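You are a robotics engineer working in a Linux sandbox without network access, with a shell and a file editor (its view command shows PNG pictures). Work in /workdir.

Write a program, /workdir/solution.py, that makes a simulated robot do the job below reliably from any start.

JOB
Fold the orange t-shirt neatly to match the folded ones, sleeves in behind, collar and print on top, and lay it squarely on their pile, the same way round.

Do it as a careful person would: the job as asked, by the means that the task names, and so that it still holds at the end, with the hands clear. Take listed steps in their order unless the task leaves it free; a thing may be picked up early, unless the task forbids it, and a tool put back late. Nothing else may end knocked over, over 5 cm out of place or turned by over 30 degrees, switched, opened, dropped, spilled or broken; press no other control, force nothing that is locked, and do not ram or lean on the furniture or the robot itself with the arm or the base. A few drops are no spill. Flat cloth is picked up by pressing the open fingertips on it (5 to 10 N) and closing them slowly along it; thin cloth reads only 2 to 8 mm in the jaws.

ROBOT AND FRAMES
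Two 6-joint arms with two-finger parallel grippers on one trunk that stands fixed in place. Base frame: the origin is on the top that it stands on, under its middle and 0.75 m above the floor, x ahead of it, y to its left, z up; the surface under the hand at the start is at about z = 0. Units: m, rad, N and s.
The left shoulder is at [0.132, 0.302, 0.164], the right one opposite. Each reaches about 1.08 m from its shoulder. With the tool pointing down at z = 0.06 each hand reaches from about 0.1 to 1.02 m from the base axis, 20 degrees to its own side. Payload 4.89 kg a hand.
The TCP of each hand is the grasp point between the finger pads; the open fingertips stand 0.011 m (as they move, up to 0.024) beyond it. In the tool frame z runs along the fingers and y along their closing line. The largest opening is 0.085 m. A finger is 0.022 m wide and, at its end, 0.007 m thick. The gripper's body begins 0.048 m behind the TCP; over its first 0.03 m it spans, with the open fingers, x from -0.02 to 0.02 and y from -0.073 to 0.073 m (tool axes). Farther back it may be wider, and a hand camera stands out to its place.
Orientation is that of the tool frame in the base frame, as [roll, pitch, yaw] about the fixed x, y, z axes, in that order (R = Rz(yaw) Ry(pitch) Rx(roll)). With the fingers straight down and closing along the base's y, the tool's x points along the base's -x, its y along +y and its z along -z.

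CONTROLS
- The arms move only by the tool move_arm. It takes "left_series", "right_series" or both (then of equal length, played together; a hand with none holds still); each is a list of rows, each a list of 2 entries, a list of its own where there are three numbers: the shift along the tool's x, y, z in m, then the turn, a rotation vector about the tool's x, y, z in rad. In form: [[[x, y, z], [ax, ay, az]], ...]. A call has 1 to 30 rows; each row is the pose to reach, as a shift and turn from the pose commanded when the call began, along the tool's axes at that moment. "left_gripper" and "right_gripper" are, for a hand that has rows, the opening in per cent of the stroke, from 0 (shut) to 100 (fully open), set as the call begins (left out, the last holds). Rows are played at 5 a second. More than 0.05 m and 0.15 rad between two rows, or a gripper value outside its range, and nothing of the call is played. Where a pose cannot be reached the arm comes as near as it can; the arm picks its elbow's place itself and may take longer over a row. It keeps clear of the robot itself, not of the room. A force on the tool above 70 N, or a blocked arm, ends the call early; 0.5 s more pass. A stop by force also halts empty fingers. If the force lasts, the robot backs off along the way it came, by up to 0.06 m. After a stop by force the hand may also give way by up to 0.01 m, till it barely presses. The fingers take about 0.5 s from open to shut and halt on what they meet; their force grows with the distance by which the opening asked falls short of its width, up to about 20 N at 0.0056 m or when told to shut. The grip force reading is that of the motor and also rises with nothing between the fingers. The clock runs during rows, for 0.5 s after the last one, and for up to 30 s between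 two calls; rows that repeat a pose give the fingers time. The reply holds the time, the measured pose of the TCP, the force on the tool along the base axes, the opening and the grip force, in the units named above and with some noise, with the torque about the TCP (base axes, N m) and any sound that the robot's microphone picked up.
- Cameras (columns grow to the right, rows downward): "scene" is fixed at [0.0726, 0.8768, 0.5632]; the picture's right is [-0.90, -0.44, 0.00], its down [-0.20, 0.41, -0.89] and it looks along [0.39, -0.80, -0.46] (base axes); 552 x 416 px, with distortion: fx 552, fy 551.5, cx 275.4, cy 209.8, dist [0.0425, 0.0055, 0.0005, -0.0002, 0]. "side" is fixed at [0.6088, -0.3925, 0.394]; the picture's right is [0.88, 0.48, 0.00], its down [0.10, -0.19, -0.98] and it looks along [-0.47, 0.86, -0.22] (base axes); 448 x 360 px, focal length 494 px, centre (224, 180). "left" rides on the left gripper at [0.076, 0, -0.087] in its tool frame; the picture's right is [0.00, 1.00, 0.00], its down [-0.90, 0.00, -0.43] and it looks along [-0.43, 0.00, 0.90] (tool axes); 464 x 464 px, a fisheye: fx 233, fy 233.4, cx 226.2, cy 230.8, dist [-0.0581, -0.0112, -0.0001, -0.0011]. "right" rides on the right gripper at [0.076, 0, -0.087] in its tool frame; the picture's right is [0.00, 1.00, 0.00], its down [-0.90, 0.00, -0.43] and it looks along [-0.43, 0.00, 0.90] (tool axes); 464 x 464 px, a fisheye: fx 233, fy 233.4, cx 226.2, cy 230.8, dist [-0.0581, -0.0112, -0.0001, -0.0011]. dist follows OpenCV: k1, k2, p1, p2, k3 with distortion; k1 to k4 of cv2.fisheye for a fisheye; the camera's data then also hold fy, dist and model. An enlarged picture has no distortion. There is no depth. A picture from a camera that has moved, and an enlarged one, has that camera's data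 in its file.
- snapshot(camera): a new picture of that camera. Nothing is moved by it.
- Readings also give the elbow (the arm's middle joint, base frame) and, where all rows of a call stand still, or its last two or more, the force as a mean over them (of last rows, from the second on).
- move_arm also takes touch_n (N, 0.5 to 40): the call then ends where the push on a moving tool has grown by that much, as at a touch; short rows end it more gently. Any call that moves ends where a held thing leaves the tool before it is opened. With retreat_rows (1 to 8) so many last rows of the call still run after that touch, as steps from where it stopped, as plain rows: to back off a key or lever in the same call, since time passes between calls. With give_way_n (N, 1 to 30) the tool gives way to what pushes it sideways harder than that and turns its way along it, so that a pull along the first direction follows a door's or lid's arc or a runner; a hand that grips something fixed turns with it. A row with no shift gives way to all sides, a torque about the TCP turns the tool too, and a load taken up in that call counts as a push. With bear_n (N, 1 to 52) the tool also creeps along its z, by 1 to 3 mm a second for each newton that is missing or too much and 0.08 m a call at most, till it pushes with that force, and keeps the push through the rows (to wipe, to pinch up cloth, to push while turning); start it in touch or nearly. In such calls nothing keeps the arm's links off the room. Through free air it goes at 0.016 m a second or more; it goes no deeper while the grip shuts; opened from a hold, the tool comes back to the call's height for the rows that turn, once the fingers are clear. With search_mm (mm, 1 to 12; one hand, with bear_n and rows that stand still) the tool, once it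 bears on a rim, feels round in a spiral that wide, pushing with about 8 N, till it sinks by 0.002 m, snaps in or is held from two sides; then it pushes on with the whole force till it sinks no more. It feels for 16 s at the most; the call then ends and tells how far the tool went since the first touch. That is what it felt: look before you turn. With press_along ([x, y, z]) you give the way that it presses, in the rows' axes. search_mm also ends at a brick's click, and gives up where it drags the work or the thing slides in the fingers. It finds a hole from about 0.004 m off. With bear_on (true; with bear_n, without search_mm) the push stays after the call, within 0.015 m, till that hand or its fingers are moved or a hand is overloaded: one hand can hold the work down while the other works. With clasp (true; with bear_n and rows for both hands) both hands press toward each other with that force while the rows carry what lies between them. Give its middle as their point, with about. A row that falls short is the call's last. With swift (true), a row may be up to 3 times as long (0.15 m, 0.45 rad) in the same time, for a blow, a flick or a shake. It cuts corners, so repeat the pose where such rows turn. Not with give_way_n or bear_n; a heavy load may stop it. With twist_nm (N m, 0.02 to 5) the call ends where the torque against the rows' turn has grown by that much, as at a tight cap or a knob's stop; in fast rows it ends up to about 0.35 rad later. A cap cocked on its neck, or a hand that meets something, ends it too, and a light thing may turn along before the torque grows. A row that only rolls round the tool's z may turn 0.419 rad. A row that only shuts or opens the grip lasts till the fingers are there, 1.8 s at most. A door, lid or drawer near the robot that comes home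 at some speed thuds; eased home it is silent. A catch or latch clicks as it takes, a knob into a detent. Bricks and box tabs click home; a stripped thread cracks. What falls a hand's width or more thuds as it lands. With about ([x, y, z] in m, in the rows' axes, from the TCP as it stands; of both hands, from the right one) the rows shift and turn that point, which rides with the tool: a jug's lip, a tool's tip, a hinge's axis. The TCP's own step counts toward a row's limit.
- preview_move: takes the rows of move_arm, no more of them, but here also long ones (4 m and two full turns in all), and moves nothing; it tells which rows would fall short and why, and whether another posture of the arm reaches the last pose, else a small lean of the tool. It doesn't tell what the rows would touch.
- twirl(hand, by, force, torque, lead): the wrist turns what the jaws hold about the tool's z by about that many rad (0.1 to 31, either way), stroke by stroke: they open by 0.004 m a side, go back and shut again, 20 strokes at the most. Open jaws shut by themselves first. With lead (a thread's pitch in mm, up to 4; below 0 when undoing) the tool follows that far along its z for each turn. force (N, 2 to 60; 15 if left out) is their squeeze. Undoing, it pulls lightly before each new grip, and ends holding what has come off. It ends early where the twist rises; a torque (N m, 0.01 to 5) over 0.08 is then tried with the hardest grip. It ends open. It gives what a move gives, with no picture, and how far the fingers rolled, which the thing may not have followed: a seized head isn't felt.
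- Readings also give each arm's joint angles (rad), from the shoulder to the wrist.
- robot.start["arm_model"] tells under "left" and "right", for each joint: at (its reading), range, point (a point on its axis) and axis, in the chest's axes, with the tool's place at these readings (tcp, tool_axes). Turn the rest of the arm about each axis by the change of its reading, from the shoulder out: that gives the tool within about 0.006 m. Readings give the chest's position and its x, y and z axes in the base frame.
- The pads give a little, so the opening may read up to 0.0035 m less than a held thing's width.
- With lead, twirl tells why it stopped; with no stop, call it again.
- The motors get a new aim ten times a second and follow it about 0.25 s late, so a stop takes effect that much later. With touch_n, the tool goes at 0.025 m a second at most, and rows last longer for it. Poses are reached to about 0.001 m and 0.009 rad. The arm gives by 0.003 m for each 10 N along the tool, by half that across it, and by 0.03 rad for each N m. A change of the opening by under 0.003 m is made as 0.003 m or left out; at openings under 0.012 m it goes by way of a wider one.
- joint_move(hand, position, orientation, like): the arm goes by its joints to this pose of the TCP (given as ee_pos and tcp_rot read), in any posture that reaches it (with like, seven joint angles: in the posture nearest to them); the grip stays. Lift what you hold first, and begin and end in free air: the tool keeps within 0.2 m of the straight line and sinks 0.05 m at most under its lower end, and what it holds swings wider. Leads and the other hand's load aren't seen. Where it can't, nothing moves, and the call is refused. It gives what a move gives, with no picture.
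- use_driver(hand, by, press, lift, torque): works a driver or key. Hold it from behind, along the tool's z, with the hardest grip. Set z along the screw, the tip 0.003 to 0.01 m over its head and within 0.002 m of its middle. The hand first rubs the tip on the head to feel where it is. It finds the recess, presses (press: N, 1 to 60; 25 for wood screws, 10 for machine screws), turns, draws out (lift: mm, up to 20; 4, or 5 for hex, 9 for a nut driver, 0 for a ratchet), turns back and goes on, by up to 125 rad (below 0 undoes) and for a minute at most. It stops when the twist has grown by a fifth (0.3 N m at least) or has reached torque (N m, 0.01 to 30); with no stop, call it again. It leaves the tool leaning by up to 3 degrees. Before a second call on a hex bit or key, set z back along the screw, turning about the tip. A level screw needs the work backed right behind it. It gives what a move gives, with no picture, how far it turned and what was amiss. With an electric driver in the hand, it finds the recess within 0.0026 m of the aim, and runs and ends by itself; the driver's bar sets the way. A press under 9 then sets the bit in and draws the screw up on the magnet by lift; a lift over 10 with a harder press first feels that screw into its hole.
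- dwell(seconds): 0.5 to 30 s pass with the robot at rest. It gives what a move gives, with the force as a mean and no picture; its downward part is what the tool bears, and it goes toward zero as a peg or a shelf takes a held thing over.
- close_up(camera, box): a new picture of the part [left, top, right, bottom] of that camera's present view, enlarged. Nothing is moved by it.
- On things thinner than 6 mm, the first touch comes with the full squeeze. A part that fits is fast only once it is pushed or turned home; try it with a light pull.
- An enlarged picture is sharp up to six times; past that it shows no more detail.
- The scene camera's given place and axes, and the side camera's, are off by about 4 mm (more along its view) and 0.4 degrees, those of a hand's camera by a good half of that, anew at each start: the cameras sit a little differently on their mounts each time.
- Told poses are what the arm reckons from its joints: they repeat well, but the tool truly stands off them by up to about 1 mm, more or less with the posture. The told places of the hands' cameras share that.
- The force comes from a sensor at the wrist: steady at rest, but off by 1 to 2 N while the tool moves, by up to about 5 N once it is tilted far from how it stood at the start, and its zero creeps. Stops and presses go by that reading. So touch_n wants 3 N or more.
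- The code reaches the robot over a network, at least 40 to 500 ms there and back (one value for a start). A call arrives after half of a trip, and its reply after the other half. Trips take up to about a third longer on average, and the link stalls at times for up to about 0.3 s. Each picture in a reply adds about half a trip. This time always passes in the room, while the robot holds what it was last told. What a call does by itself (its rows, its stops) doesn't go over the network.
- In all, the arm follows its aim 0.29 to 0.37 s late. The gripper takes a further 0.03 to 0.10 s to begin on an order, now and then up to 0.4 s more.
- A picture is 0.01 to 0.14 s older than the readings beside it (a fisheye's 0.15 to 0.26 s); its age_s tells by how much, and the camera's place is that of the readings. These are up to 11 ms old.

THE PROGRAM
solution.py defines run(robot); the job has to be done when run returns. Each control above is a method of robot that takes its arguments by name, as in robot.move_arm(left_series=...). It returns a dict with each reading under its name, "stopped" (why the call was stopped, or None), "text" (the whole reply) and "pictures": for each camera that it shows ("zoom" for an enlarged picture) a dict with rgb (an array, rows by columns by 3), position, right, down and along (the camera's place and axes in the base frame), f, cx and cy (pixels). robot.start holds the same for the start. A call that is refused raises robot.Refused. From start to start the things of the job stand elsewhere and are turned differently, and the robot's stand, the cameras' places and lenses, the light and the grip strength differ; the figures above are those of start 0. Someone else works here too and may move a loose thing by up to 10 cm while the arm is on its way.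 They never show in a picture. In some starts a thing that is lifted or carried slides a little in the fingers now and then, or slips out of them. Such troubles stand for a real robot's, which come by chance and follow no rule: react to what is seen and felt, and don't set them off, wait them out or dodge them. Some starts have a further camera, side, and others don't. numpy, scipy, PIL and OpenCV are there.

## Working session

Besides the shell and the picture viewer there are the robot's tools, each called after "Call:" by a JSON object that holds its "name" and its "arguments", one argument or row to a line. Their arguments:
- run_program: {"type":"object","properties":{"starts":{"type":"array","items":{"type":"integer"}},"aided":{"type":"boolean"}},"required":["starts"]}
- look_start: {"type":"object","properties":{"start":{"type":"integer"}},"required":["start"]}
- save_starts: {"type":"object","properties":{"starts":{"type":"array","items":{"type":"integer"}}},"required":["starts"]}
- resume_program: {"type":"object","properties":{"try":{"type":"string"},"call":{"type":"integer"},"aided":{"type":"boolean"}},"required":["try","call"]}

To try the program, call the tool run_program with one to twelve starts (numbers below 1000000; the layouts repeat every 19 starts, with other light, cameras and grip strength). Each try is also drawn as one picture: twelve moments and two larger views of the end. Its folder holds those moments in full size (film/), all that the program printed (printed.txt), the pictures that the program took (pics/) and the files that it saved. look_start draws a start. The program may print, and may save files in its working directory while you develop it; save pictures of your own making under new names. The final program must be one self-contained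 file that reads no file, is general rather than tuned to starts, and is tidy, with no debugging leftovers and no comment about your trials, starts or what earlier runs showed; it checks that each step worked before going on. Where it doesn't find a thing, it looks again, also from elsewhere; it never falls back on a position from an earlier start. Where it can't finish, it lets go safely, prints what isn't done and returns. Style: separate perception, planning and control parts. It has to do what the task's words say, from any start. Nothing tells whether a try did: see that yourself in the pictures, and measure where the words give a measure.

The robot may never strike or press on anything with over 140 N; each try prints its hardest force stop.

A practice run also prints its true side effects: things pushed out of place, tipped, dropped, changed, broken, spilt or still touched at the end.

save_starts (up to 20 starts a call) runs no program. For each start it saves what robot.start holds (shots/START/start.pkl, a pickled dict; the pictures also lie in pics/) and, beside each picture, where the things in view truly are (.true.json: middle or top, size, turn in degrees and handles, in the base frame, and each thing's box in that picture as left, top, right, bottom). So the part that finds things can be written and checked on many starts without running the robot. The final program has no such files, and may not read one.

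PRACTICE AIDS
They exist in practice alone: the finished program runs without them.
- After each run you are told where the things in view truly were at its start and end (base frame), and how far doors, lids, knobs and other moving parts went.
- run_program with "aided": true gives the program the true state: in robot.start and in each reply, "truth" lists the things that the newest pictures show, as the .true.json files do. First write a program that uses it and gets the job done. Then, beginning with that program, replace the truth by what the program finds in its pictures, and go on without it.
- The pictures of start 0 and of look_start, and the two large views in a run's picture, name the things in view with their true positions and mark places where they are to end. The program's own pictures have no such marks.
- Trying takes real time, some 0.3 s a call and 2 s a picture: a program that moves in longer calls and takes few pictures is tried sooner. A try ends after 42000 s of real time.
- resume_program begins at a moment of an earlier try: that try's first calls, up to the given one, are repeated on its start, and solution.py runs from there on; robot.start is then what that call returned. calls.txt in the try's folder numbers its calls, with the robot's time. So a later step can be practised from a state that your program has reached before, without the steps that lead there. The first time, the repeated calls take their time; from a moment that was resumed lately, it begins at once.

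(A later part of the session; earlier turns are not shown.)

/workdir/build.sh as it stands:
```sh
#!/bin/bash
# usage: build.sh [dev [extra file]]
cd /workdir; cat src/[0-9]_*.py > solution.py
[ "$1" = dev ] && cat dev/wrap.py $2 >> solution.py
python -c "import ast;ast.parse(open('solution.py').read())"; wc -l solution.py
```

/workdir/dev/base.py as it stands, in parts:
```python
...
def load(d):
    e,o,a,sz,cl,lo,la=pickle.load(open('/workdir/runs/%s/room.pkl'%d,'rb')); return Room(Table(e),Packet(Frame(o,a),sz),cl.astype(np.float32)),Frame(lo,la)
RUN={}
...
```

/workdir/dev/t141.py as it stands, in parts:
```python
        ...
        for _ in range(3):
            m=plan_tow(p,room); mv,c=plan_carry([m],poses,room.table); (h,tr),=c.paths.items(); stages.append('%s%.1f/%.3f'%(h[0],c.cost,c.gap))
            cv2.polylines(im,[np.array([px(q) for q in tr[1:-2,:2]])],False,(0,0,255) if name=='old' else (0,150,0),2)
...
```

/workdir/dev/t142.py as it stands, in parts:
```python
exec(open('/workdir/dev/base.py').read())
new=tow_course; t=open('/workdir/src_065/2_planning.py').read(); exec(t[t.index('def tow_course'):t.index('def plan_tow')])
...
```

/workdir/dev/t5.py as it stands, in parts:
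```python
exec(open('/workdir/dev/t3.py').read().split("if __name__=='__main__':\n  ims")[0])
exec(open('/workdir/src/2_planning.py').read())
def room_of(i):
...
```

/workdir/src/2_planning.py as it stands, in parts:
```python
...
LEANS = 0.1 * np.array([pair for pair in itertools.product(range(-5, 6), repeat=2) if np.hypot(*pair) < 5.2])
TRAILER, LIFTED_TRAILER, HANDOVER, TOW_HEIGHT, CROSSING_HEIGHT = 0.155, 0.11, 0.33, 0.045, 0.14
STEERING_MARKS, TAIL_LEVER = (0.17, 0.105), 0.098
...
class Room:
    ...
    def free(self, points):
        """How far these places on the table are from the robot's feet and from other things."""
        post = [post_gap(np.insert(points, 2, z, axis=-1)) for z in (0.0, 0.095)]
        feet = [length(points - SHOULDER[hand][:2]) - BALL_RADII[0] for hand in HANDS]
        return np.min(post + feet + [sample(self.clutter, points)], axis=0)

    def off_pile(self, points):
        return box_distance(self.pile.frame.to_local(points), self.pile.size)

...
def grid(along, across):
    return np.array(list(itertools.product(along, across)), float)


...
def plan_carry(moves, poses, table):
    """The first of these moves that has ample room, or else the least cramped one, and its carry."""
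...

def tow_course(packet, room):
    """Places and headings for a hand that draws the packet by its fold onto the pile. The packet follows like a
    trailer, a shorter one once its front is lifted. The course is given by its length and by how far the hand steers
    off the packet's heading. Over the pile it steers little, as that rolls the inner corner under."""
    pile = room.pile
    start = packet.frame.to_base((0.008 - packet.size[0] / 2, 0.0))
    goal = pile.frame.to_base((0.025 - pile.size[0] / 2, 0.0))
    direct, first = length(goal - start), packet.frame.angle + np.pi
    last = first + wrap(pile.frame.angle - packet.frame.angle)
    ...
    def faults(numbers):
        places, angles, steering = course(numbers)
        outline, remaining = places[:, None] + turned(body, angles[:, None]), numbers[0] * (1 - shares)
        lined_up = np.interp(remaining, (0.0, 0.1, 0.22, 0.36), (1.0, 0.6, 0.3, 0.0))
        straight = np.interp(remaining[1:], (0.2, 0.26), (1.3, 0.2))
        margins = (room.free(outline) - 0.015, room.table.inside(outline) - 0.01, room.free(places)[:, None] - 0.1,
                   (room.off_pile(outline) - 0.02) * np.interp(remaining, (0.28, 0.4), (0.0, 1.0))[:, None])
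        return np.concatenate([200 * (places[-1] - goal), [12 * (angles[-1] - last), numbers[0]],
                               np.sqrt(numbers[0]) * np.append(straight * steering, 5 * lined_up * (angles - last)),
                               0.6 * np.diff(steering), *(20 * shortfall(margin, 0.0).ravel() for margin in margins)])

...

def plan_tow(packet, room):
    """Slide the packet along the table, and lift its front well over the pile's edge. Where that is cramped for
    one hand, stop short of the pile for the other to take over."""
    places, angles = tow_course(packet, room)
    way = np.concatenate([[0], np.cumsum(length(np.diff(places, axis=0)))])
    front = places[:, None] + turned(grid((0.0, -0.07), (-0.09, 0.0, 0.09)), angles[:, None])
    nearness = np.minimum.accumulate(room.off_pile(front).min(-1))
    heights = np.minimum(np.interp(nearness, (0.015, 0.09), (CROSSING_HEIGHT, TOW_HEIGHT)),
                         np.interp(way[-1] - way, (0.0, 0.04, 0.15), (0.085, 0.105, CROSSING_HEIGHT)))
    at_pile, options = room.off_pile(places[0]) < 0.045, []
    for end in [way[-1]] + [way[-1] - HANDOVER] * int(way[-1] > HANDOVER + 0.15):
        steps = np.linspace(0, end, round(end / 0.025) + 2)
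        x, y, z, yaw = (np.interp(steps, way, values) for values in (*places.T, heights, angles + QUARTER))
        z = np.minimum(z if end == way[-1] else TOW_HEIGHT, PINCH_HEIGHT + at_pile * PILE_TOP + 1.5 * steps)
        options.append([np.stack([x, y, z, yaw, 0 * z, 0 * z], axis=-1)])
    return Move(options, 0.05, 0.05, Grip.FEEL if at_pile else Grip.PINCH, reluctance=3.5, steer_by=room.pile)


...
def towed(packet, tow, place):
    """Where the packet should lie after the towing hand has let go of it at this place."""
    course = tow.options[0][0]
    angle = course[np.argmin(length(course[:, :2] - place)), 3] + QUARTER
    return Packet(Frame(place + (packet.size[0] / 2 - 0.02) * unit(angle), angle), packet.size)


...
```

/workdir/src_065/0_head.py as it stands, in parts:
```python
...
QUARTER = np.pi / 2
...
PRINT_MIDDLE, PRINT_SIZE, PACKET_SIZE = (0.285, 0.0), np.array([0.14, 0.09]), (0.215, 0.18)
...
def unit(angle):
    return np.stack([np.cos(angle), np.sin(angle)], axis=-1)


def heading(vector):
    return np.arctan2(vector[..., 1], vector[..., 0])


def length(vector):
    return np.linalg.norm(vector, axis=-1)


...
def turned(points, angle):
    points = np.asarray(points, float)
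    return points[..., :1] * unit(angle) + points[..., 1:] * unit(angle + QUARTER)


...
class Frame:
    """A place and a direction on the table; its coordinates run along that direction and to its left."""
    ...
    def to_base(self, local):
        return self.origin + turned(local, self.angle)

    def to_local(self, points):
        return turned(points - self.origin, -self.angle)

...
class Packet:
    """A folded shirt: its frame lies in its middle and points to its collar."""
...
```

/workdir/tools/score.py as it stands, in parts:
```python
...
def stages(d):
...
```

```bash
cd /workdir; export OMP_NUM_THREADS=1 OPENBLAS_NUM_THREADS=1; cat > dev/t143.py <<'E'
exec(open('/workdir/dev/base.py').read())
src=open('/workdir/src/2_planning.py').read(); body_=src[src.index('def tow_course'):src.index('def plan_tow')]
for i in map(int,sys.argv[1:]):
    room,lane=load(RUN[i]); F=room.pile.frame
    pk=Packet(Frame(lane.to_base((0.105,0)),lane.angle+np.pi),np.array(PACKET_SIZE))
    for LIFTED_TRAILER,pen in ((0.155,0.2),(0.11,1.3),(0.13,1.3),(0.13,0.9),(0.155,1.3)):
        exec(body_.replace('(1.3, 0.2)','(%f, 0.2)'%pen)); p=pk; stages=[]
        for _ in range(3):
            m=plan_tow(p,room); mv,c=plan_carry([m],poses,room.table); (h,tr),=c.paths.items(); stages.append('%s%.1f/%.3f'%(h[0],c.cost,c.gap))
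            if room.off_pile(tr[-3,:2])<0: break
            p=towed(p,m,tr[-3,:2])
        tr=m.options[0][0]; L=F.to_local(tr[:,:2]); rem=np.append(np.cumsum(length(np.diff(L[::-1],axis=0)))[::-1],0); over=rem<0.23; hh=np.argmin(abs(rem-0.17)); res=''
        for Ll in (0.155,0.13,0.11):
            a=[tr[0,3]-QUARTER]
            for p,q in zip(tr,tr[1:]):
                b=a[-1]
                for _ in range(5): b+=np.sin(heading(q[:2]-p[:2])-b)*length(q[:2]-p[:2])/5/np.interp(p[2],(0.06,0.14),(0.155,Ll))
                a.append(b)
            a=np.array(a); body=tr[:,None,:2]+turned(grid((0,-0.08,-0.16),(-0.09,0.09)),a[:,None])
            res+=' | %.3f tail %+.3f end %+.3f free %+.3f'%(Ll,F.to_local(tr[hh,:2]-0.13*unit(a[hh]))[1],F.to_local(tr[-1,:2]-0.19*unit(a[-1]))[1],room.free(body).min())
        print('L%-2d %.3f %.1f %-22s side %+.3f..%+.3f'%(i,LIFTED_TRAILER,pen,' '.join(stages),L[over,1].min(),L[over,1].max())+res)
    print()
E
python dev/t143.py 0 5 13 10 11 14 > viz/o1.txt & python dev/t143.py 3 4 6 8 15; wait; cat viz/o1.txt
```

```text
L3  0.155 0.2 l3.9/0.026 r2.1/0.022  side -0.025..+0.003 | 0.155 tail -0.008 end -0.003 free +0.009 | 0.130 tail -0.019 end -0.008 free +0.011 | 0.110 tail -0.031 end -0.011 free +0.012
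L3  0.110 1.3 l3.8/0.029 r2.2/0.022  side -0.008..+0.000 | 0.155 tail +0.014 end +0.007 free +0.006 | 0.130 tail +0.008 end +0.003 free +0.009 | 0.110 tail +0.002 end +0.000 free +0.011
L3  0.130 1.3 l3.9/0.026 r2.2/0.022  side -0.011..+0.000 | 0.155 tail +0.011 end +0.005 free +0.008 | 0.130 tail +0.005 end +0.001 free +0.011 | 0.110 tail -0.002 end -0.002 free +0.014
L3  0.130 0.9 l3.8/0.028 r2.3/0.022  side -0.019..+0.000 | 0.155 tail +0.010 end +0.004 free +0.009 | 0.130 tail +0.002 end +0.000 free +0.011 | 0.110 tail -0.006 end -0.003 free +0.014
L3  0.155 1.3 l3.9/0.030 r2.3/0.021  side -0.013..+0.000 | 0.155 tail +0.004 end +0.000 free +0.012 | 0.130 tail -0.002 end -0.003 free +0.013 | 0.110 tail -0.007 end -0.004 free +0.013

L4  0.155 0.2 l4.1/0.029 r2.1/0.021  side -0.014..+0.008 | 0.155 tail +0.001 end +0.000 free +0.013 | 0.130 tail -0.010 end -0.004 free +0.012 | 0.110 tail -0.020 end -0.006 free +0.013
L4  0.110 1.3 l3.9/0.027 r2.2/0.021  side -0.015..+0.000 | 0.155 tail +0.013 end +0.006 free +0.013 | 0.130 tail +0.006 end +0.002 free +0.016 | 0.110 tail +0.000 end -0.000 free +0.019
L4  0.130 1.3 l3.9/0.027 r2.2/0.021  side -0.019..-0.000 | 0.155 tail +0.010 end +0.004 free +0.015 | 0.130 tail +0.003 end +0.000 free +0.018 | 0.110 tail -0.004 end -0.002 free +0.021
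L4  0.130 0.9 l4.0/0.025 r2.2/0.021  side -0.004..+0.001 | 0.155 tail +0.008 end +0.004 free +0.014 | 0.130 tail +0.001 end +0.001 free +0.018 | 0.110 tail -0.006 end -0.002 free +0.019
L4  0.155 1.3 l4.0/0.025 r2.2/0.021  side -0.020..-0.000 | 0.155 tail +0.005 end +0.002 free +0.017 | 0.130 tail -0.002 end -0.002 free +0.020 | 0.110 tail -0.008 end -0.004 free +0.021

L6  0.155 0.2 l3.8/0.032 r1.6/0.028  side -0.020..+0.003 | 0.155 tail -0.002 end -0.001 free +0.012 | 0.130 tail -0.008 end -0.004 free +0.011 | 0.110 tail -0.014 end -0.005 free +0.012
L6  0.110 1.3 l3.7/0.031 r1.6/0.023  side -0.002..-0.000 | 0.155 tail +0.013 end +0.006 free +0.006 | 0.130 tail +0.011 end +0.004 free +0.008 | 0.110 tail +0.008 end +0.002 free +0.010
L6  0.130 1.3 l3.7/0.027 r1.6/0.028  side -0.003..-0.000 | 0.155 tail +0.008 end +0.003 free +0.009 | 0.130 tail +0.006 end +0.001 free +0.011 | 0.110 tail +0.003 end -0.000 free +0.013
L6  0.130 0.9 l3.7/0.031 r1.6/0.023  side -0.004..-0.000 | 0.155 tail +0.008 end +0.003 free +0.009 | 0.130 tail +0.005 end +0.001 free +0.011 | 0.110 tail +0.002 end -0.000 free +0.012
L6  0.155 1.3 l3.8/0.028 r1.6/0.024  side -0.005..-0.000 | 0.155 tail +0.002 end -0.000 free +0.013 | 0.130 tail -0.002 end -0.002 free +0.014 | 0.110 tail -0.005 end -0.003 free +0.015

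L8  0.155 0.2 l3.7/0.028 r1.1/0.026  side -0.064..+0.017 | 0.155 tail -0.011 end -0.002 free +0.014 | 0.130 tail -0.025 end -0.010 free +0.014 | 0.110 tail -0.039 end -0.015 free +0.014
L8  0.110 1.3 l3.9/0.026 r3.0/0.022  side -0.006..+0.000 | 0.155 tail +0.034 end +0.017 free +0.007 | 0.130 tail +0.029 end +0.011 free +0.007 | 0.110 tail +0.024 end +0.007 free +0.007
L8  0.130 1.3 l3.9/0.023 r3.1/0.020  side -0.008..+0.000 | 0.155 tail +0.029 end +0.013 free +0.001 | 0.130 tail +0.023 end +0.008 free +0.001 | 0.110 tail +0.018 end +0.003 free +0.001
L8  0.130 0.9 l3.8/0.028 r3.1/0.020  side -0.021..+0.000 | 0.155 tail +0.025 end +0.012 free +0.002 | 0.130 tail +0.018 end +0.006 free +0.002 | 0.110 tail +0.012 end +0.002 free +0.002
L8  0.155 1.3 l4.0/0.027 r3.2/0.019  side -0.012..+0.000 | 0.155 tail +0.020 end +0.008 free -0.003 | 0.130 tail +0.015 end +0.002 free -0.003 | 0.110 tail +0.009 end -0.002 free -0.003

L15 0.155 0.2 l3.9/0.033 r2.2/0.021  side -0.052..+0.008 | 0.155 tail -0.005 end -0.003 free +0.008 | 0.130 tail -0.023 end -0.012 free +0.011 | 0.110 tail -0.041 end -0.018 free +0.012
L15 0.110 1.3 l3.8/0.031 r3.3/0.020  side -0.017..-0.000 | 0.155 tail +0.036 end +0.015 free +0.002 | 0.130 tail +0.027 end +0.008 free +0.005 | 0.110 tail +0.018 end +0.003 free +0.008
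L15 0.130 1.3 l3.9/0.031 r3.3/0.019  side -0.028..-0.000 | 0.155 tail +0.023 end +0.010 free +0.005 | 0.130 tail +0.013 end +0.003 free +0.009 | 0.110 tail +0.003 end -0.002 free +0.011
L15 0.130 0.9 l3.8/0.025 r2.9/0.020  side -0.027..+0.002 | 0.155 tail +0.017 end +0.007 free +0.006 | 0.130 tail +0.002 end -0.000 free +0.011 | 0.110 tail -0.012 end -0.005 free +0.013
L15 0.155 1.3 l4.0/0.030 r3.2/0.018  side -0.049..-0.000 | 0.155 tail +0.007 end +0.002 free +0.007 | 0.130 tail -0.005 end -0.005 free +0.007 | 0.110 tail -0.016 end -0.011 free +0.007

L0  0.155 0.2 l0.2/0.033             side -0.059..+0.007 | 0.155 tail +0.008 end +0.008 free +0.008 | 0.130 tail -0.007 end -0.002 free +0.008 | 0.110 tail -0.022 end -0.010 free +0.008
L0  0.110 1.3 l0.0/0.037             side -0.009..-0.000 | 0.155 tail +0.034 end +0.016 free +0.014 | 0.130 tail +0.027 end +0.010 free +0.014 | 0.110 tail +0.020 end +0.005 free +0.014
L0  0.130 1.3 l0.0/0.037             side -0.020..-0.000 | 0.155 tail +0.027 end +0.011 free +0.016 | 0.130 tail +0.020 end +0.004 free +0.016 | 0.110 tail +0.012 end -0.001 free +0.016
L0  0.130 0.9 l0.0/0.037             side -0.025..-0.000 | 0.155 tail +0.028 end +0.012 free +0.015 | 0.130 tail +0.018 end +0.005 free +0.015 | 0.110 tail +0.009 end -0.001 free +0.015
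L0  0.155 1.3 l0.0/0.036             side -0.027..-0.000 | 0.155 tail +0.017 end +0.004 free +0.004 | 0.130 tail +0.009 end -0.003 free +0.004 | 0.110 tail +0.002 end -0.008 free +0.004

L5  0.155 0.2 l0.2/0.028             side -0.060..+0.005 | 0.155 tail +0.006 end +0.006 free +0.010 | 0.130 tail -0.010 end -0.004 free +0.009 | 0.110 tail -0.025 end -0.012 free +0.009
L5  0.110 1.3 l0.1/0.037             side -0.009..+0.000 | 0.155 tail +0.035 end +0.016 free +0.015 | 0.130 tail +0.027 end +0.010 free +0.015 | 0.110 tail +0.019 end +0.005 free +0.015
L5  0.130 1.3 l0.1/0.037             side -0.008..+0.000 | 0.155 tail +0.027 end +0.012 free +0.012 | 0.130 tail +0.021 end +0.007 free +0.012 | 0.110 tail +0.015 end +0.003 free +0.012
L5  0.130 0.9 l0.1/0.037             side -0.028..+0.000 | 0.155 tail +0.022 end +0.010 free +0.010 | 0.130 tail +0.012 end +0.003 free +0.010 | 0.110 tail +0.002 end -0.003 free +0.010
L5  0.155 1.3 l0.1/0.037             side -0.016..+0.000 | 0.155 tail +0.017 end +0.005 free +0.004 | 0.130 tail +0.010 end +0.000 free +0.004 | 0.110 tail +0.005 end -0.004 free +0.004

L13 0.155 0.2 l0.0/0.039             side -0.064..+0.010 | 0.155 tail +0.003 end +0.006 free +0.008 | 0.130 tail -0.016 end -0.005 free +0.008 | 0.110 tail -0.034 end -0.014 free +0.007
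L13 0.110 1.3 l0.0/0.039             side -0.006..+0.000 | 0.155 tail +0.024 end +0.011 free +0.023 | 0.130 tail +0.020 end +0.007 free +0.023 | 0.110 tail +0.016 end +0.004 free +0.023
L13 0.130 1.3 l0.0/0.039             side -0.010..+0.000 | 0.155 tail +0.024 end +0.011 free +0.018 | 0.130 tail +0.018 end +0.006 free +0.018 | 0.110 tail +0.013 end +0.003 free +0.018
L13 0.130 0.9 l0.0/0.039             side -0.024..+0.000 | 0.155 tail +0.021 end +0.010 free +0.016 | 0.130 tail +0.012 end +0.004 free +0.016 | 0.110 tail +0.003 end -0.001 free +0.016
L13 0.155 1.3 l0.0/0.039             side -0.019..+0.000 | 0.155 tail +0.016 end +0.007 free +0.010 | 0.130 tail +0.010 end +0.001 free +0.010 | 0.110 tail +0.003 end -0.002 free +0.010

L10 0.155 0.2 l3.7/0.025 r1.8/0.018  side -0.011..+0.000 | 0.155 tail +0.002 end +0.000 free +0.011 | 0.130 tail -0.002 end -0.002 free +0.013 | 0.110 tail -0.007 end -0.004 free +0.013
L10 0.110 1.3 r4.4/0.018             side -0.004..+0.000 | 0.155 tail +0.014 end +0.006 free +0.006 | 0.130 tail +0.012 end +0.004 free +0.007 | 0.110 tail +0.010 end +0.003 free +0.009
L10 0.130 1.3 l3.8/0.030 r1.6/0.022  side -0.003..+0.000 | 0.155 tail +0.011 end +0.004 free +0.007 | 0.130 tail +0.009 end +0.002 free +0.009 | 0.110 tail +0.007 end +0.001 free +0.010
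L10 0.130 0.9 l3.7/0.031 r1.7/0.021  side -0.004..+0.000 | 0.155 tail +0.007 end +0.003 free +0.009 | 0.130 tail +0.005 end +0.001 free +0.010 | 0.110 tail +0.004 end -0.000 free +0.011
L10 0.155 1.3 l3.8/0.028 r1.7/0.021  side -0.004..+0.000 | 0.155 tail +0.006 end +0.001 free +0.009 | 0.130 tail +0.004 end -0.000 free +0.011 | 0.110 tail +0.003 end -0.001 free +0.012

L11 0.155 0.2 l3.7/0.034 r1.0/0.029  side -0.008..+0.011 | 0.155 tail +0.003 end +0.001 free +0.024 | 0.130 tail -0.007 end -0.003 free +0.024 | 0.110 tail -0.017 end -0.005 free +0.024
L11 0.110 1.3 l3.7/0.025 r1.1/0.021  side -0.001..+0.000 | 0.155 tail +0.017 end +0.008 free +0.024 | 0.130 tail +0.014 end +0.006 free +0.024 | 0.110 tail +0.012 end +0.004 free +0.024
L11 0.130 1.3 l3.7/0.025 r1.1/0.020  side -0.002..+0.000 | 0.155 tail +0.015 end +0.007 free +0.022 | 0.130 tail +0.012 end +0.004 free +0.022 | 0.110 tail +0.009 end +0.002 free +0.022
L11 0.130 0.9 l3.7/0.027 r1.1/0.021  side -0.002..+0.000 | 0.155 tail +0.013 end +0.006 free +0.021 | 0.130 tail +0.009 end +0.003 free +0.021 | 0.110 tail +0.006 end +0.001 free +0.021
L11 0.155 1.3 l3.8/0.030 r1.1/0.022  side -0.001..+0.000 | 0.155 tail +0.005 end +0.002 free +0.005 | 0.130 tail +0.003 end +0.001 free +0.005 | 0.110 tail +0.000 end -0.001 free +0.005

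L14 0.155 0.2 l3.6/0.033 r1.2/0.024  side -0.015..+0.000 | 0.155 tail -0.005 end -0.005 free +0.006 | 0.130 tail -0.009 end -0.008 free +0.009 | 0.110 tail -0.013 end -0.009 free +0.010
L14 0.110 1.3 r4.3/0.022             side -0.009..+0.000 | 0.155 tail +0.006 end +0.002 free -0.002 | 0.130 tail +0.004 end -0.000 free +0.000 | 0.110 tail +0.003 end -0.002 free +0.002
L14 0.130 1.3 l3.7/0.031 r1.2/0.024  side -0.011..+0.000 | 0.155 tail -0.000 end -0.002 free +0.002 | 0.130 tail -0.002 end -0.004 free +0.005 | 0.110 tail -0.004 end -0.006 free +0.006
L14 0.130 0.9 r4.4/0.021             side -0.011..+0.000 | 0.155 tail +0.003 end -0.000 free +0.000 | 0.130 tail +0.001 end -0.002 free +0.002 | 0.110 tail -0.001 end -0.003 free +0.004
L14 0.155 1.3 l3.7/0.029 r1.2/0.023  side -0.011..+0.000 | 0.155 tail -0.003 end -0.005 free +0.005 | 0.130 tail -0.005 end -0.007 free +0.007 | 0.110 tail -0.006 end -0.008 free +0.009
```

```bash
cd /workdir; export OMP_NUM_THREADS=1 OPENBLAS_NUM_THREADS=1; sed -i 's/= 0.155, 0.11, 0.33, 0.045, 0.14/= 0.155, 0.135, 0.33, 0.045, 0.14/' src/2_planning.py; diff -r src_065 src; ./build.sh; cp solution.py dev/solution_v5.py; awk 'length>120' solution.py | head; python dev/t141.py 2 | sed 's/| old.*| new/new/'
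```

```text
diff -r src_065/2_planning.py src/2_planning.py
9c9
< TRAILER, HANDOVER, TOW_HEIGHT, CROSSING_HEIGHT = 0.155, 0.33, 0.045, 0.14
---
> TRAILER, LIFTED_TRAILER, HANDOVER, TOW_HEIGHT, CROSSING_HEIGHT = 0.155, 0.135, 0.33, 0.045, 0.14
511c511,512
<     trailer. The course is given by its length and by how far the hand steers off the packet's heading."""
---
>     trailer, a shorter one once its front is lifted. The course is given by its length and by how far the hand steers
>     off the packet's heading. Over the pile it steers little, as that rolls the inner corner under."""
523c524,525
<         angles = first + np.cumsum([0, *np.sin(steering)]) * step / TRAILER
---
>         trailer = np.interp(numbers[0] * (1 - shares[1:]), (0.24, 0.35), (LIFTED_TRAILER, TRAILER))
>         angles = first + np.cumsum([0, *np.sin(steering) * step / trailer])
529a532
>         straight = np.interp(remaining[1:], (0.2, 0.26), (1.3, 0.2))
533c536
<                                np.sqrt(numbers[0]) * np.concatenate([0.2 * steering, 5 * lined_up * (angles - last)]),
---
>                                np.sqrt(numbers[0]) * np.append(straight * steering, 5 * lined_up * (angles - last)),
1668 solution.py
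L0  new l0.0/0.037             side -0.015..-0.001 a(.17)  12 a(end)   2 free 0.007 in 0.077
L1  new r3.5/0.022             side -0.002..-0.000 a(.17)   1 a(end)   0 free 0.014 in 0.007
L2  new r3.2/0.023             side -0.027..-0.001 a(.17)  -0 a(end)  -4 free -0.009 in 0.038
L3  new l3.9/0.026 r2.2/0.022  side -0.012..-0.000 a(.17)   4 a(end)   0 free 0.011 in 0.143
L4  new l4.0/0.027 r2.2/0.021  side -0.018..-0.000 a(.17)   1 a(end)  -0 free 0.017 in 0.131
L5  new l0.1/0.037             side -0.014..-0.001 a(.17)  12 a(end)   2 free 0.011 in 0.083
L6  new l3.7/0.029 r1.6/0.024  side -0.002..-0.000 a(.17)   3 a(end)   0 free 0.012 in 0.070
L7  new r1.1/0.024             side -0.025..+0.001 a(.17)  -8 a(end)  -4 free -0.007 in 0.036
L8  new l3.9/0.024 r3.1/0.020  side -0.008..-0.001 a(.17)  14 a(end)   2 free -0.006 in 0.136
L9  new r3.5/0.022             side -0.013..-0.001 a(.17)   2 a(end)  -2 free 0.000 in 0.014
L10 new l3.8/0.029 r1.6/0.022  side -0.003..-0.001 a(.17)   3 a(end)   0 free 0.010 in 0.119
L11 new l3.8/0.031 r1.1/0.020  side -0.002..-0.000 a(.17)   5 a(end)   1 free 0.011 in 0.096
L12 new l0.0/0.036             side -0.002..-0.000 a(.17)  -0 a(end)  -0 free 0.019 in 0.036
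L13 new l0.0/0.039             side -0.012..-0.000 a(.17)   9 a(end)   1 free 0.015 in 0.045
L14 new l3.7/0.029 r1.2/0.024  side -0.011..-0.001 a(.17)   3 a(end)  -1 free 0.005 in 0.079
L15 new l3.9/0.026 r3.3/0.024  side -0.029..-0.002 a(.17)  10 a(end)   1 free 0.002 in 0.131
L16 new l0.0/0.058             side -0.001..-0.000 a(.17)   1 a(end)   0 free 0.057 in 0.065
L17 new r3.2/0.024             side -0.004..+0.000 a(.17)   1 a(end)  -0 free 0.010 in -0.000
L18 new r4.4/0.019             side -0.011..-0.001 a(.17)   3 a(end)  -1 free 0.001 in 0.036
```

Call:
{"name": "run_program", "arguments": {
  "starts": [1060,1064,1067,1068,1069,1070,1071,1072,1074,1075,1077,1078]
}}

```text
start 1060: the simulator could not run this start; take another

start 1064: the simulator could not run this start; take another

start 1067: the simulator could not run this start; take another

start 1068: the program ran to its end; ended at 73 s after 17 calls; force stops 0; side effects: none; picture: runs/069_start1068/film.png
truly, at the start (base frame, m): orange t-shirt middle [0.344, 0.172, 0.034], its own corners (two of the hem, then the upper outer ends) [[0.401, 0.116, 0.001], [0.345, 0.16, 0.001], [0.379, 0.275, 0.001], [0.335, 0.091, 0.001]], the middle of its top edge [0.298, 0.24, 0.01], 18% lying open; window handle middle [0.414, -0.334, 0.377], turned to 0.0 degrees (shut 0.0, open 90.0)
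truly, at the end (base frame, m): orange t-shirt middle [0.388, 0.072, 0.028], its own corners (two of the hem, then the upper outer ends) [[0.35, 0.091, 0.007], [0.38, 0.104, 0.035], [0.484, 0.063, 0.001], [0.333, 0.114, 0.001]], the middle of its top edge [0.417, 0.105, 0.002], 22% lying open; window handle middle [0.414, -0.334, 0.377], turned to 0.0 degrees (shut 0.0, open 90.0); window sash middle [0.274, -0.58, 0.64], turned to 0.0 degrees (shut 0.0, open 80.0)
truly, parts that move: window handle turns from 0 (shut) to 90 (open) degrees: 0 at the start, 0 to 0 on the way, 0 at the end; window sash turns from 0 (shut) to 80 (open) degrees: 0 at the start, 0 to 0 on the way, 0 at the end
Not done: the controller broke the call off; the robot may have moved.

start 1069: the program ran to its end; ended at 61 s after 17 calls; force stops 0; side effects: none; picture: runs/069_start1069/film.png
truly, at the start (base frame, m): orange t-shirt middle [0.396, 0.334, 0.034], its own corners (two of the hem, then the upper outer ends) [[0.467, 0.37, 0.001], [0.406, 0.331, 0.001], [0.308, 0.4, 0.001], [0.469, 0.3, 0.001]], the middle of its top edge [0.316, 0.312, 0.01], 18% lying open
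truly, at the end (base frame, m): orange t-shirt middle [0.347, 0.05, 0.02], its own corners (two of the hem, then the upper outer ends) [[0.346, 0.037, 0.002], [0.335, 0.059, 0.015], [0.515, 0.098, 0.001], [0.343, 0.112, 0.001]], the middle of its top edge [0.437, 0.133, 0.017], 32% lying open; folded orange t-shirt middle [0.108, -0.197, 0.031], turned -115.0 degrees; folded orange t-shirt middle [0.113, -0.194, 0.01], turned -116.0 degrees
Not done: the controller broke the call off; the robot may have moved.

start 1070: the program ran to its end; ended at 69 s after 17 calls; force stops 0; side effects: none; picture: runs/069_start1070/film.png
truly, at the start (base frame, m): orange t-shirt middle [0.302, 0.142, 0.034], its own corners (two of the hem, then the upper outer ends) [[0.349, 0.077, 0.001], [0.301, 0.131, 0.001], [0.353, 0.238, 0.001], [0.28, 0.064, 0.001]], the middle of its top edge [0.267, 0.217, 0.01], 18% lying open
truly, at the end (base frame, m): orange t-shirt middle [0.411, 0.015, 0.03], its own corners (two of the hem, then the upper outer ends) [[0.37, 0.044, 0.005], [0.402, 0.015, 0.004], [0.507, 0.037, 0.001], [0.368, 0.066, 0.001]], the middle of its top edge [0.43, 0.028, 0.001], 20% lying open; window handle middle [0.414, -0.405, 0.377], turned to 0.0 degrees (shut 0.0, open 90.0)
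truly, parts that move: window handle turns from 0 (shut) to 90 (open) degrees: 0 at the start, 0 to 0 on the way, 0 at the end
Not done: the controller broke the call off; the robot may have moved.

start 1071: the program ran to its end; ended at 497 s after 211 calls; force stops 0; side effects: none; picture: runs/069_start1071/film.png
truly, at the start (base frame, m): orange t-shirt middle [0.245, 0.155, 0.034], its own corners (two of the hem, then the upper outer ends) [[0.301, 0.099, 0.001], [0.245, 0.144, 0.001], [0.28, 0.259, 0.001], [0.235, 0.075, 0.001]], the middle of its top edge [0.198, 0.224, 0.01], 18% lying open; window handle middle [0.343, -0.405, 0.377], turned to 0.0 degrees (shut 0.0, open 90.0)
truly, at the end (base frame, m): orange t-shirt middle [-0.292, -0.054, 0.055], its own corners (two of the hem, then the upper outer ends) [[-0.177, -0.085, 0.058], [-0.243, -0.116, 0.051], [-0.328, -0.143, 0.041], [-0.302, -0.009, 0.054]], the middle of its top edge [-0.199, -0.085, 0.056], 26% lying open; folded orange t-shirt middle [-0.286, -0.051, 0.031], turned -102.0 degrees; folded orange t-shirt middle [-0.282, -0.053, 0.01], turned -104.0 degrees; red plug middle [-0.374, -0.32, 0.007], turned 45.0 degrees; red plug middle [-0.404, -0.35, 0.007], turned 45.0 degrees; green plug middle [-0.433, -0.379, 0.007], turned 45.0 degrees; red patch lead middle [-0.298, -0.427, 0.003]; green plug middle [-0.463, -0.408, 0.007], turned 45.0 degrees
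truly, parts that move: window handle turns from 0 (shut) to 90 (open) degrees: 0 at the start, 0 to 0 on the way, 0 at the end; synthesizer tune knob turns from 0 (shut) to 270 (open) degrees: 135 at the start, 135 to 135 on the way, 135 at the end; synthesizer speed knob turns from 0 (shut) to 270 (open) degrees: 135 at the start, 135 to 135 on the way, 135 at the end

start 1072: the simulator could not run this start; take another

start 1074: the program ran to its end; ended at 261 s after 105 calls; force stops 0; side effects: none; picture: runs/069_start1074/film.png
truly, at the start (base frame, m): orange t-shirt middle [0.331, 0.11, 0.034], its own corners (two of the hem, then the upper outer ends) [[0.394, 0.061, 0.001], [0.333, 0.099, 0.001], [0.355, 0.217, 0.001], [0.331, 0.029, 0.001]], the middle of its top edge [0.278, 0.173, 0.01], 18% lying open
truly, at the end (base frame, m): orange t-shirt middle [-0.208, -0.071, 0.054], its own corners (two of the hem, then the upper outer ends) [[-0.123, -0.103, 0.05], [-0.147, -0.152, 0.055], [-0.236, -0.096, 0.051], [-0.212, -0.051, 0.049]], the middle of its top edge [-0.127, -0.127, 0.051], 25% lying open; folded orange t-shirt middle [-0.207, -0.076, 0.031], turned -123.0 degrees; folded orange t-shirt middle [-0.195, -0.076, 0.01], turned -124.0 degrees; red plug middle [-0.304, -0.32, 0.007], turned 45.0 degrees; red plug middle [-0.333, -0.35, 0.007], turned 45.0 degrees; red patch lead middle [-0.227, -0.427, 0.003]; green plug middle [-0.362, -0.379, 0.007], turned 45.0 degrees
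truly, parts that move: window handle turns from 0 (shut) to 90 (open) degrees: 0 at the start, 0 to 0 on the way, 0 at the end

start 1075: the program ran to its end; ended at 356 s after 133 calls; force stops 0; side effects: none; picture: runs/069_start1075/film.png
truly, at the start (base frame, m): orange t-shirt middle [0.32, 0.118, 0.034], its own corners (two of the hem, then the upper outer ends) [[0.361, 0.05, 0.001], [0.318, 0.107, 0.001], [0.379, 0.21, 0.001], [0.291, 0.042, 0.001]], the middle of its top edge [0.292, 0.196, 0.01], 18% lying open
truly, at the end (base frame, m): orange t-shirt middle [-0.251, -0.056, 0.055], its own corners (two of the hem, then the upper outer ends) [[-0.148, -0.076, 0.052], [-0.2, -0.136, 0.059], [-0.297, -0.101, 0.055], [-0.237, -0.045, 0.052]], the middle of its top edge [-0.174, -0.111, 0.06], 25% lying open; folded orange t-shirt middle [-0.237, -0.07, 0.031], turned -128.0 degrees; folded orange t-shirt middle [-0.226, -0.072, 0.01], turned -130.0 degrees; red plug middle [-0.304, -0.32, 0.007], turned 45.0 degrees; red plug middle [-0.333, -0.35, 0.007], turned 45.0 degrees; window handle middle [0.414, -0.405, 0.377], turned to 0.0 degrees (shut 0.0, open 90.0); red patch lead middle [-0.227, -0.427, 0.003]; green plug middle [-0.362, -0.379, 0.007], turned 45.0 degrees
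truly, parts that move: window handle turns from 0 (shut) to 90 (open) degrees: 0 at the start, 0 to 0 on the way, 0 at the end; window sash turns from 0 (shut) to 80 (open) degrees: 0 at the start, 0 to 0 on the way, 0 at the end; synthesizer tune knob turns from 0 (shut) to 270 (open) degrees: 135 at the start, 135 to 135 on the way, 135 at the end

start 1077: the simulator could not run this start; take another

start 1078: the simulator could not run this start; take another
```

```bash
cd /workdir; ls runs | tail -12
```

```text
069_start1060
069_start1064
069_start1067
069_start1068
069_start1069
069_start1070
069_start1071
069_start1072
069_start1074
069_start1075
069_start1077
069_start1078
```

```bash
cd /workdir; for s in 1060 1064 1067 1068 1069 1070 1071 1072 1074 1075 1077 1078; do D=runs/069_start$s; echo "== $s: $(ls $D | tr '\n' ' ')"; ls -l --time-style=full-iso $D/pics 2>/dev/null | grep png | awk '{print substr($7,1,8),$9}' | sed -n '1p;$p' | tr '\n' ' '; echo; cat $D/printed.txt 2>/dev/null; done; for s in 1068 1069 1070; do tail -n 8 runs/069_start$s/calls.txt; done; uptime; free -m; df -h /workdir /tmp; ps aux --sort=-%cpu | head -8 | cut -c1-200
```

```text
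== 1060: pics printed.txt solution.py 
00:00:00 000_left.png 00:00:00 096_left.png 
== 1064: pics printed.txt solution.py 
00:00:00 000_left.png 00:00:00 014_right.png 
== 1067: pics printed.txt solution.py 
00:00:00 000_left.png 00:00:00 092_left.png 
== 1068: calls.txt film film.png pics printed.txt solution.py 
00:00:00 000_left.png 00:00:00 015_left.png 
Not done: the controller broke the call off; the robot may have moved.
== 1069: calls.txt film film.png pics printed.txt solution.py 
00:00:00 000_left.png 00:00:00 014_right.png 
Not done: the controller broke the call off; the robot may have moved.
== 1070: calls.txt film film.png pics printed.txt solution.py 
00:00:00 000_left.png 00:00:00 014_left.png 
Not done: the controller broke the call off; the robot may have moved.
== 1071: calls.txt film film.png pics printed.txt solution.py 
00:00:00 000_left.png 00:00:00 246_right.png 
== 1072: pics printed.txt solution.py 
00:00:00 000_left.png 00:00:00 095_left.png 
== 1074: calls.txt film film.png pics printed.txt solution.py 
00:00:00 000_left.png 00:00:00 130_right.png 
== 1075: calls.txt film film.png pics printed.txt solution.py 
00:00:00 000_left.png 00:00:00 163_right.png 
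== 1077: pics printed.txt solution.py 
00:00:00 000_left.png 00:00:00 014_right.png 
== 1078: pics printed.txt solution.py 
00:00:00 000_left.png 00:00:00 093_left.png 
9 20.1 s snapshot
10 56.6 s move_arm
11 57.0 s snapshot
12 58.8 s move_arm
13 61.8 s move_arm
14 69.9 s move_arm
15 71.3 s move_arm
16 72.5 s move_arm
9 12.2 s snapshot
10 46.5 s move_arm
11 46.8 s snapshot
12 48.3 s move_arm
13 51.5 s move_arm
14 58.9 s move_arm
15 60.1 s move_arm
16 61.3 s move_arm
9 16.4 s snapshot
10 52.2 s move_arm
11 52.6 s snapshot
12 54.4 s move_arm
13 57.9 s move_arm
14 66.1 s move_arm
15 67.9 s move_arm
16 69.0 s move_arm
 06:40:30 up 22:48,  0 users,  load average: 0.00, 0.00, 0.00
               total        used        free      shared  buff/cache   available
Mem:            3984         274        3791          13          84        3709
Swap:              0           0           0
Filesystem      Size  Used Avail Use% Mounted on
/dev/vda        252G  3.6G   78G   5% /
/dev/vda        252G  3.6G   78G   5% /
USER       PID %CPU %MEM    VSZ   RSS TTY      STAT START   TIME COMMAND
agent     8856  8.8  0.0   5604  2768 ?        S    06:40   0:00 bash /dev/fd/3
root         1  0.3  0.3  66128 13596 ?        S<Ll Dec29   5:12 /process_api --firecracker-init --addr 0.0.0.0:2024 --max-ws-buffer-size 32768 --block-local-connections --log-vsock-port 5002 --contro
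root        43  0.0  0.0      0     0 ?        SN   Dec29   0:08 [khugepaged]
root        15  0.0  0.0      0     0 ?        I    Dec29   0:05 [rcu_preempt]
root      8667  0.0  0.0      0     0 ?        I    05:44   0:00 [kworker/0:1-events]
root        41  0.0  0.0      0     0 ?        S    Dec29   0:03 [kcompactd0]
```

View /workdir/runs/069_start1069/film.png

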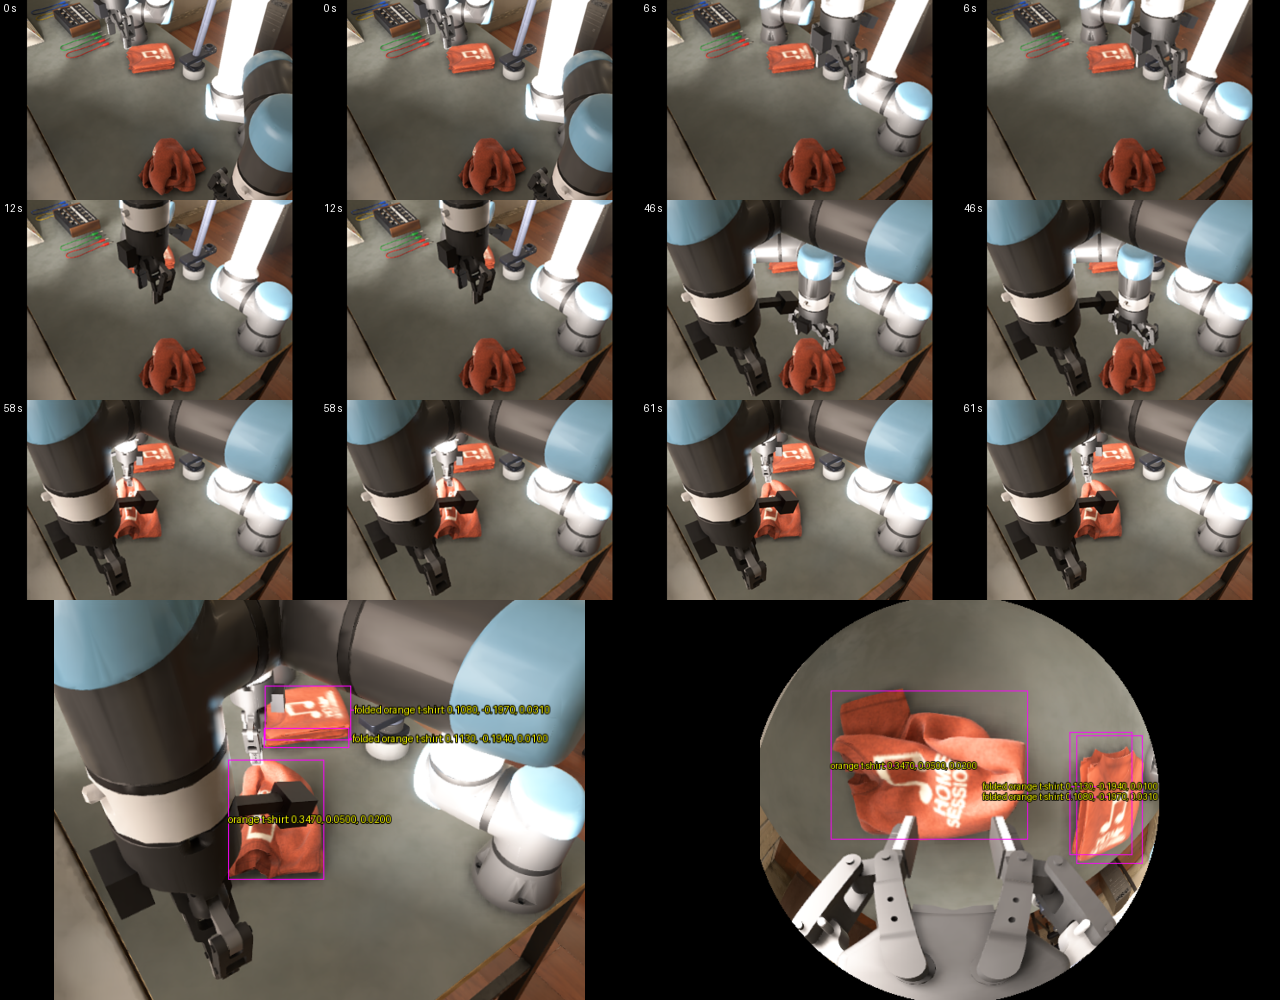

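```bash
cd /workdir; ls; ls src; wc -l src/* solution.py; cat build.sh; nproc; uptime
```

```text
build.sh
dev
pics
runs
shots
solution.py
src
src_022
src_023
src_024
src_027
src_036
src_044
src_045
src_056
src_065
start0
tools
viz
0_head.py
1_perception.py
2_planning.py
3_control.py
   205 src/0_head.py
   395 src/1_perception.py
   633 src/2_planning.py
   435 src/3_control.py
  1668 solution.py
  3336 total
#!/bin/bash
# usage: build.sh [dev [extra file]]
cd /workdir; cat src/[0-9]_*.py > solution.py
[ "$1" = dev ] && cat dev/wrap.py $2 >> solution.py
python -c "import ast;ast.parse(open('solution.py').read())"; wc -l solution.py
2
 06:40:53 up 22:49,  0 users,  load average: 0.07, 0.02, 0.00
```

```bash
cd /workdir; export OMP_NUM_THREADS=1 OPENBLAS_NUM_THREADS=1; cat > dev/ends/069.txt <<'E'
1071 -0.286 -0.051 -102 -0.292 -0.054 -0.199 -0.085
1074 -0.207 -0.076 -123 -0.208 -0.071 -0.127 -0.127
1075 -0.237 -0.07 -128 -0.251 -0.056 -0.174 -0.111
E
cat tools/judge.py; timeout 200 python tools/judge.py 069 400; grep -n "Refused" -n solution.py
```

```text
# judge.py batch px : last picture of each run in the frame of the true top shirt of the pile (dev/ends/BATCH.txt: start, pile x y turn, shirt x y, neck x y)
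exec(open('/workdir/dev/base.py').read())
b,w=sys.argv[1],int(sys.argv[2]); ims=[]; BOX=np.array([0.229,0.189]); HALF=0.16
for l in open('/workdir/dev/ends/%s.txt'%b):
    s,*v=l.split(); v=np.array(v,float); F=Frame(v[:2],np.radians(v[2]+90)); d='/workdir/runs/%s_start%s'%(b,s)
    png=sorted(glob.glob(d+'/pics/*.png'))[-1]; table=room_of(int(s)%19).table
    c=min(find_cloths(view_of(png,0.05),table),key=lambda c:length(c.centre-F.origin)); O=F.to_local(c.outline)
    lo,hi=O.min(0),O.max(0); body=O[np.abs(O[:,0])<0.085]; L,R=(np.polyfit(*body[sg*body[:,1]>0.05].T,1) for sg in (1,-1))
    stick=max((sg*(body[sg*body[:,1]>0.05,1]-np.polyval(k,body[sg*body[:,1]>0.05,0]))).max() for sg,k in ((1,L),(-1,R)))
    edges=np.array([hi[0]-BOX[0]/2,hi[1]-BOX[1]/2,-lo[0]-BOX[0]/2,-lo[1]-BOX[1]/2]); neck=F.to_local(v[5:7])
    print(s,'L%-2d'%(int(s)%19),'beyond edges collar/left/fold/right',edges,'size diff',hi-lo-BOX,'turn %.0f'%np.degrees((L[0]+R[0])/2),'bulge %.3f'%stick,'centre',F.to_local(v[3:5]),'neck y %.3f (off own middle %.3f)'%(neck[1],neck[1]-np.polyval((L+R)/2,0.08)))
    im=_top.top(png,F.origin,HALF,0.05,w,F.angle); h=BOX/2*w/HALF/2
    cv2.rectangle(im,(int(w/2-h[1]),int(w/2-h[0])),(int(w/2+h[1]),int(w/2+h[0])),(255,255,0),1); cv2.putText(im,s,(3,14),0,0.5,(0,255,255),1); ims.append(im)
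cv2.imwrite('/workdir/viz/a.png',montage(ims,4,w))
1071 L7  beyond edges collar/left/fold/right [0.006 0.005 0.002 0.011] size diff [0.008 0.016] turn -2 bulge 0.015 centre [-0.005 -0.004] neck y -0.015 (off own middle -0.013)
1074 L10 beyond edges collar/left/fold/right [-0.005  0.003 -0.005 -0.009] size diff [-0.01  -0.006] turn 0 bulge 0.002 centre [-0.004  0.004] neck y 0.001 (off own middle -0.005)
1075 L11 beyond edges collar/left/fold/right [-0.016  0.012  0.012  0.009] size diff [-0.004  0.021] turn 4 bulge 0.012 centre [-0.02   0.002] neck y 0.006 (off own middle 0.001)
1666:    except (Trouble, robot.Refused) as trouble:
```

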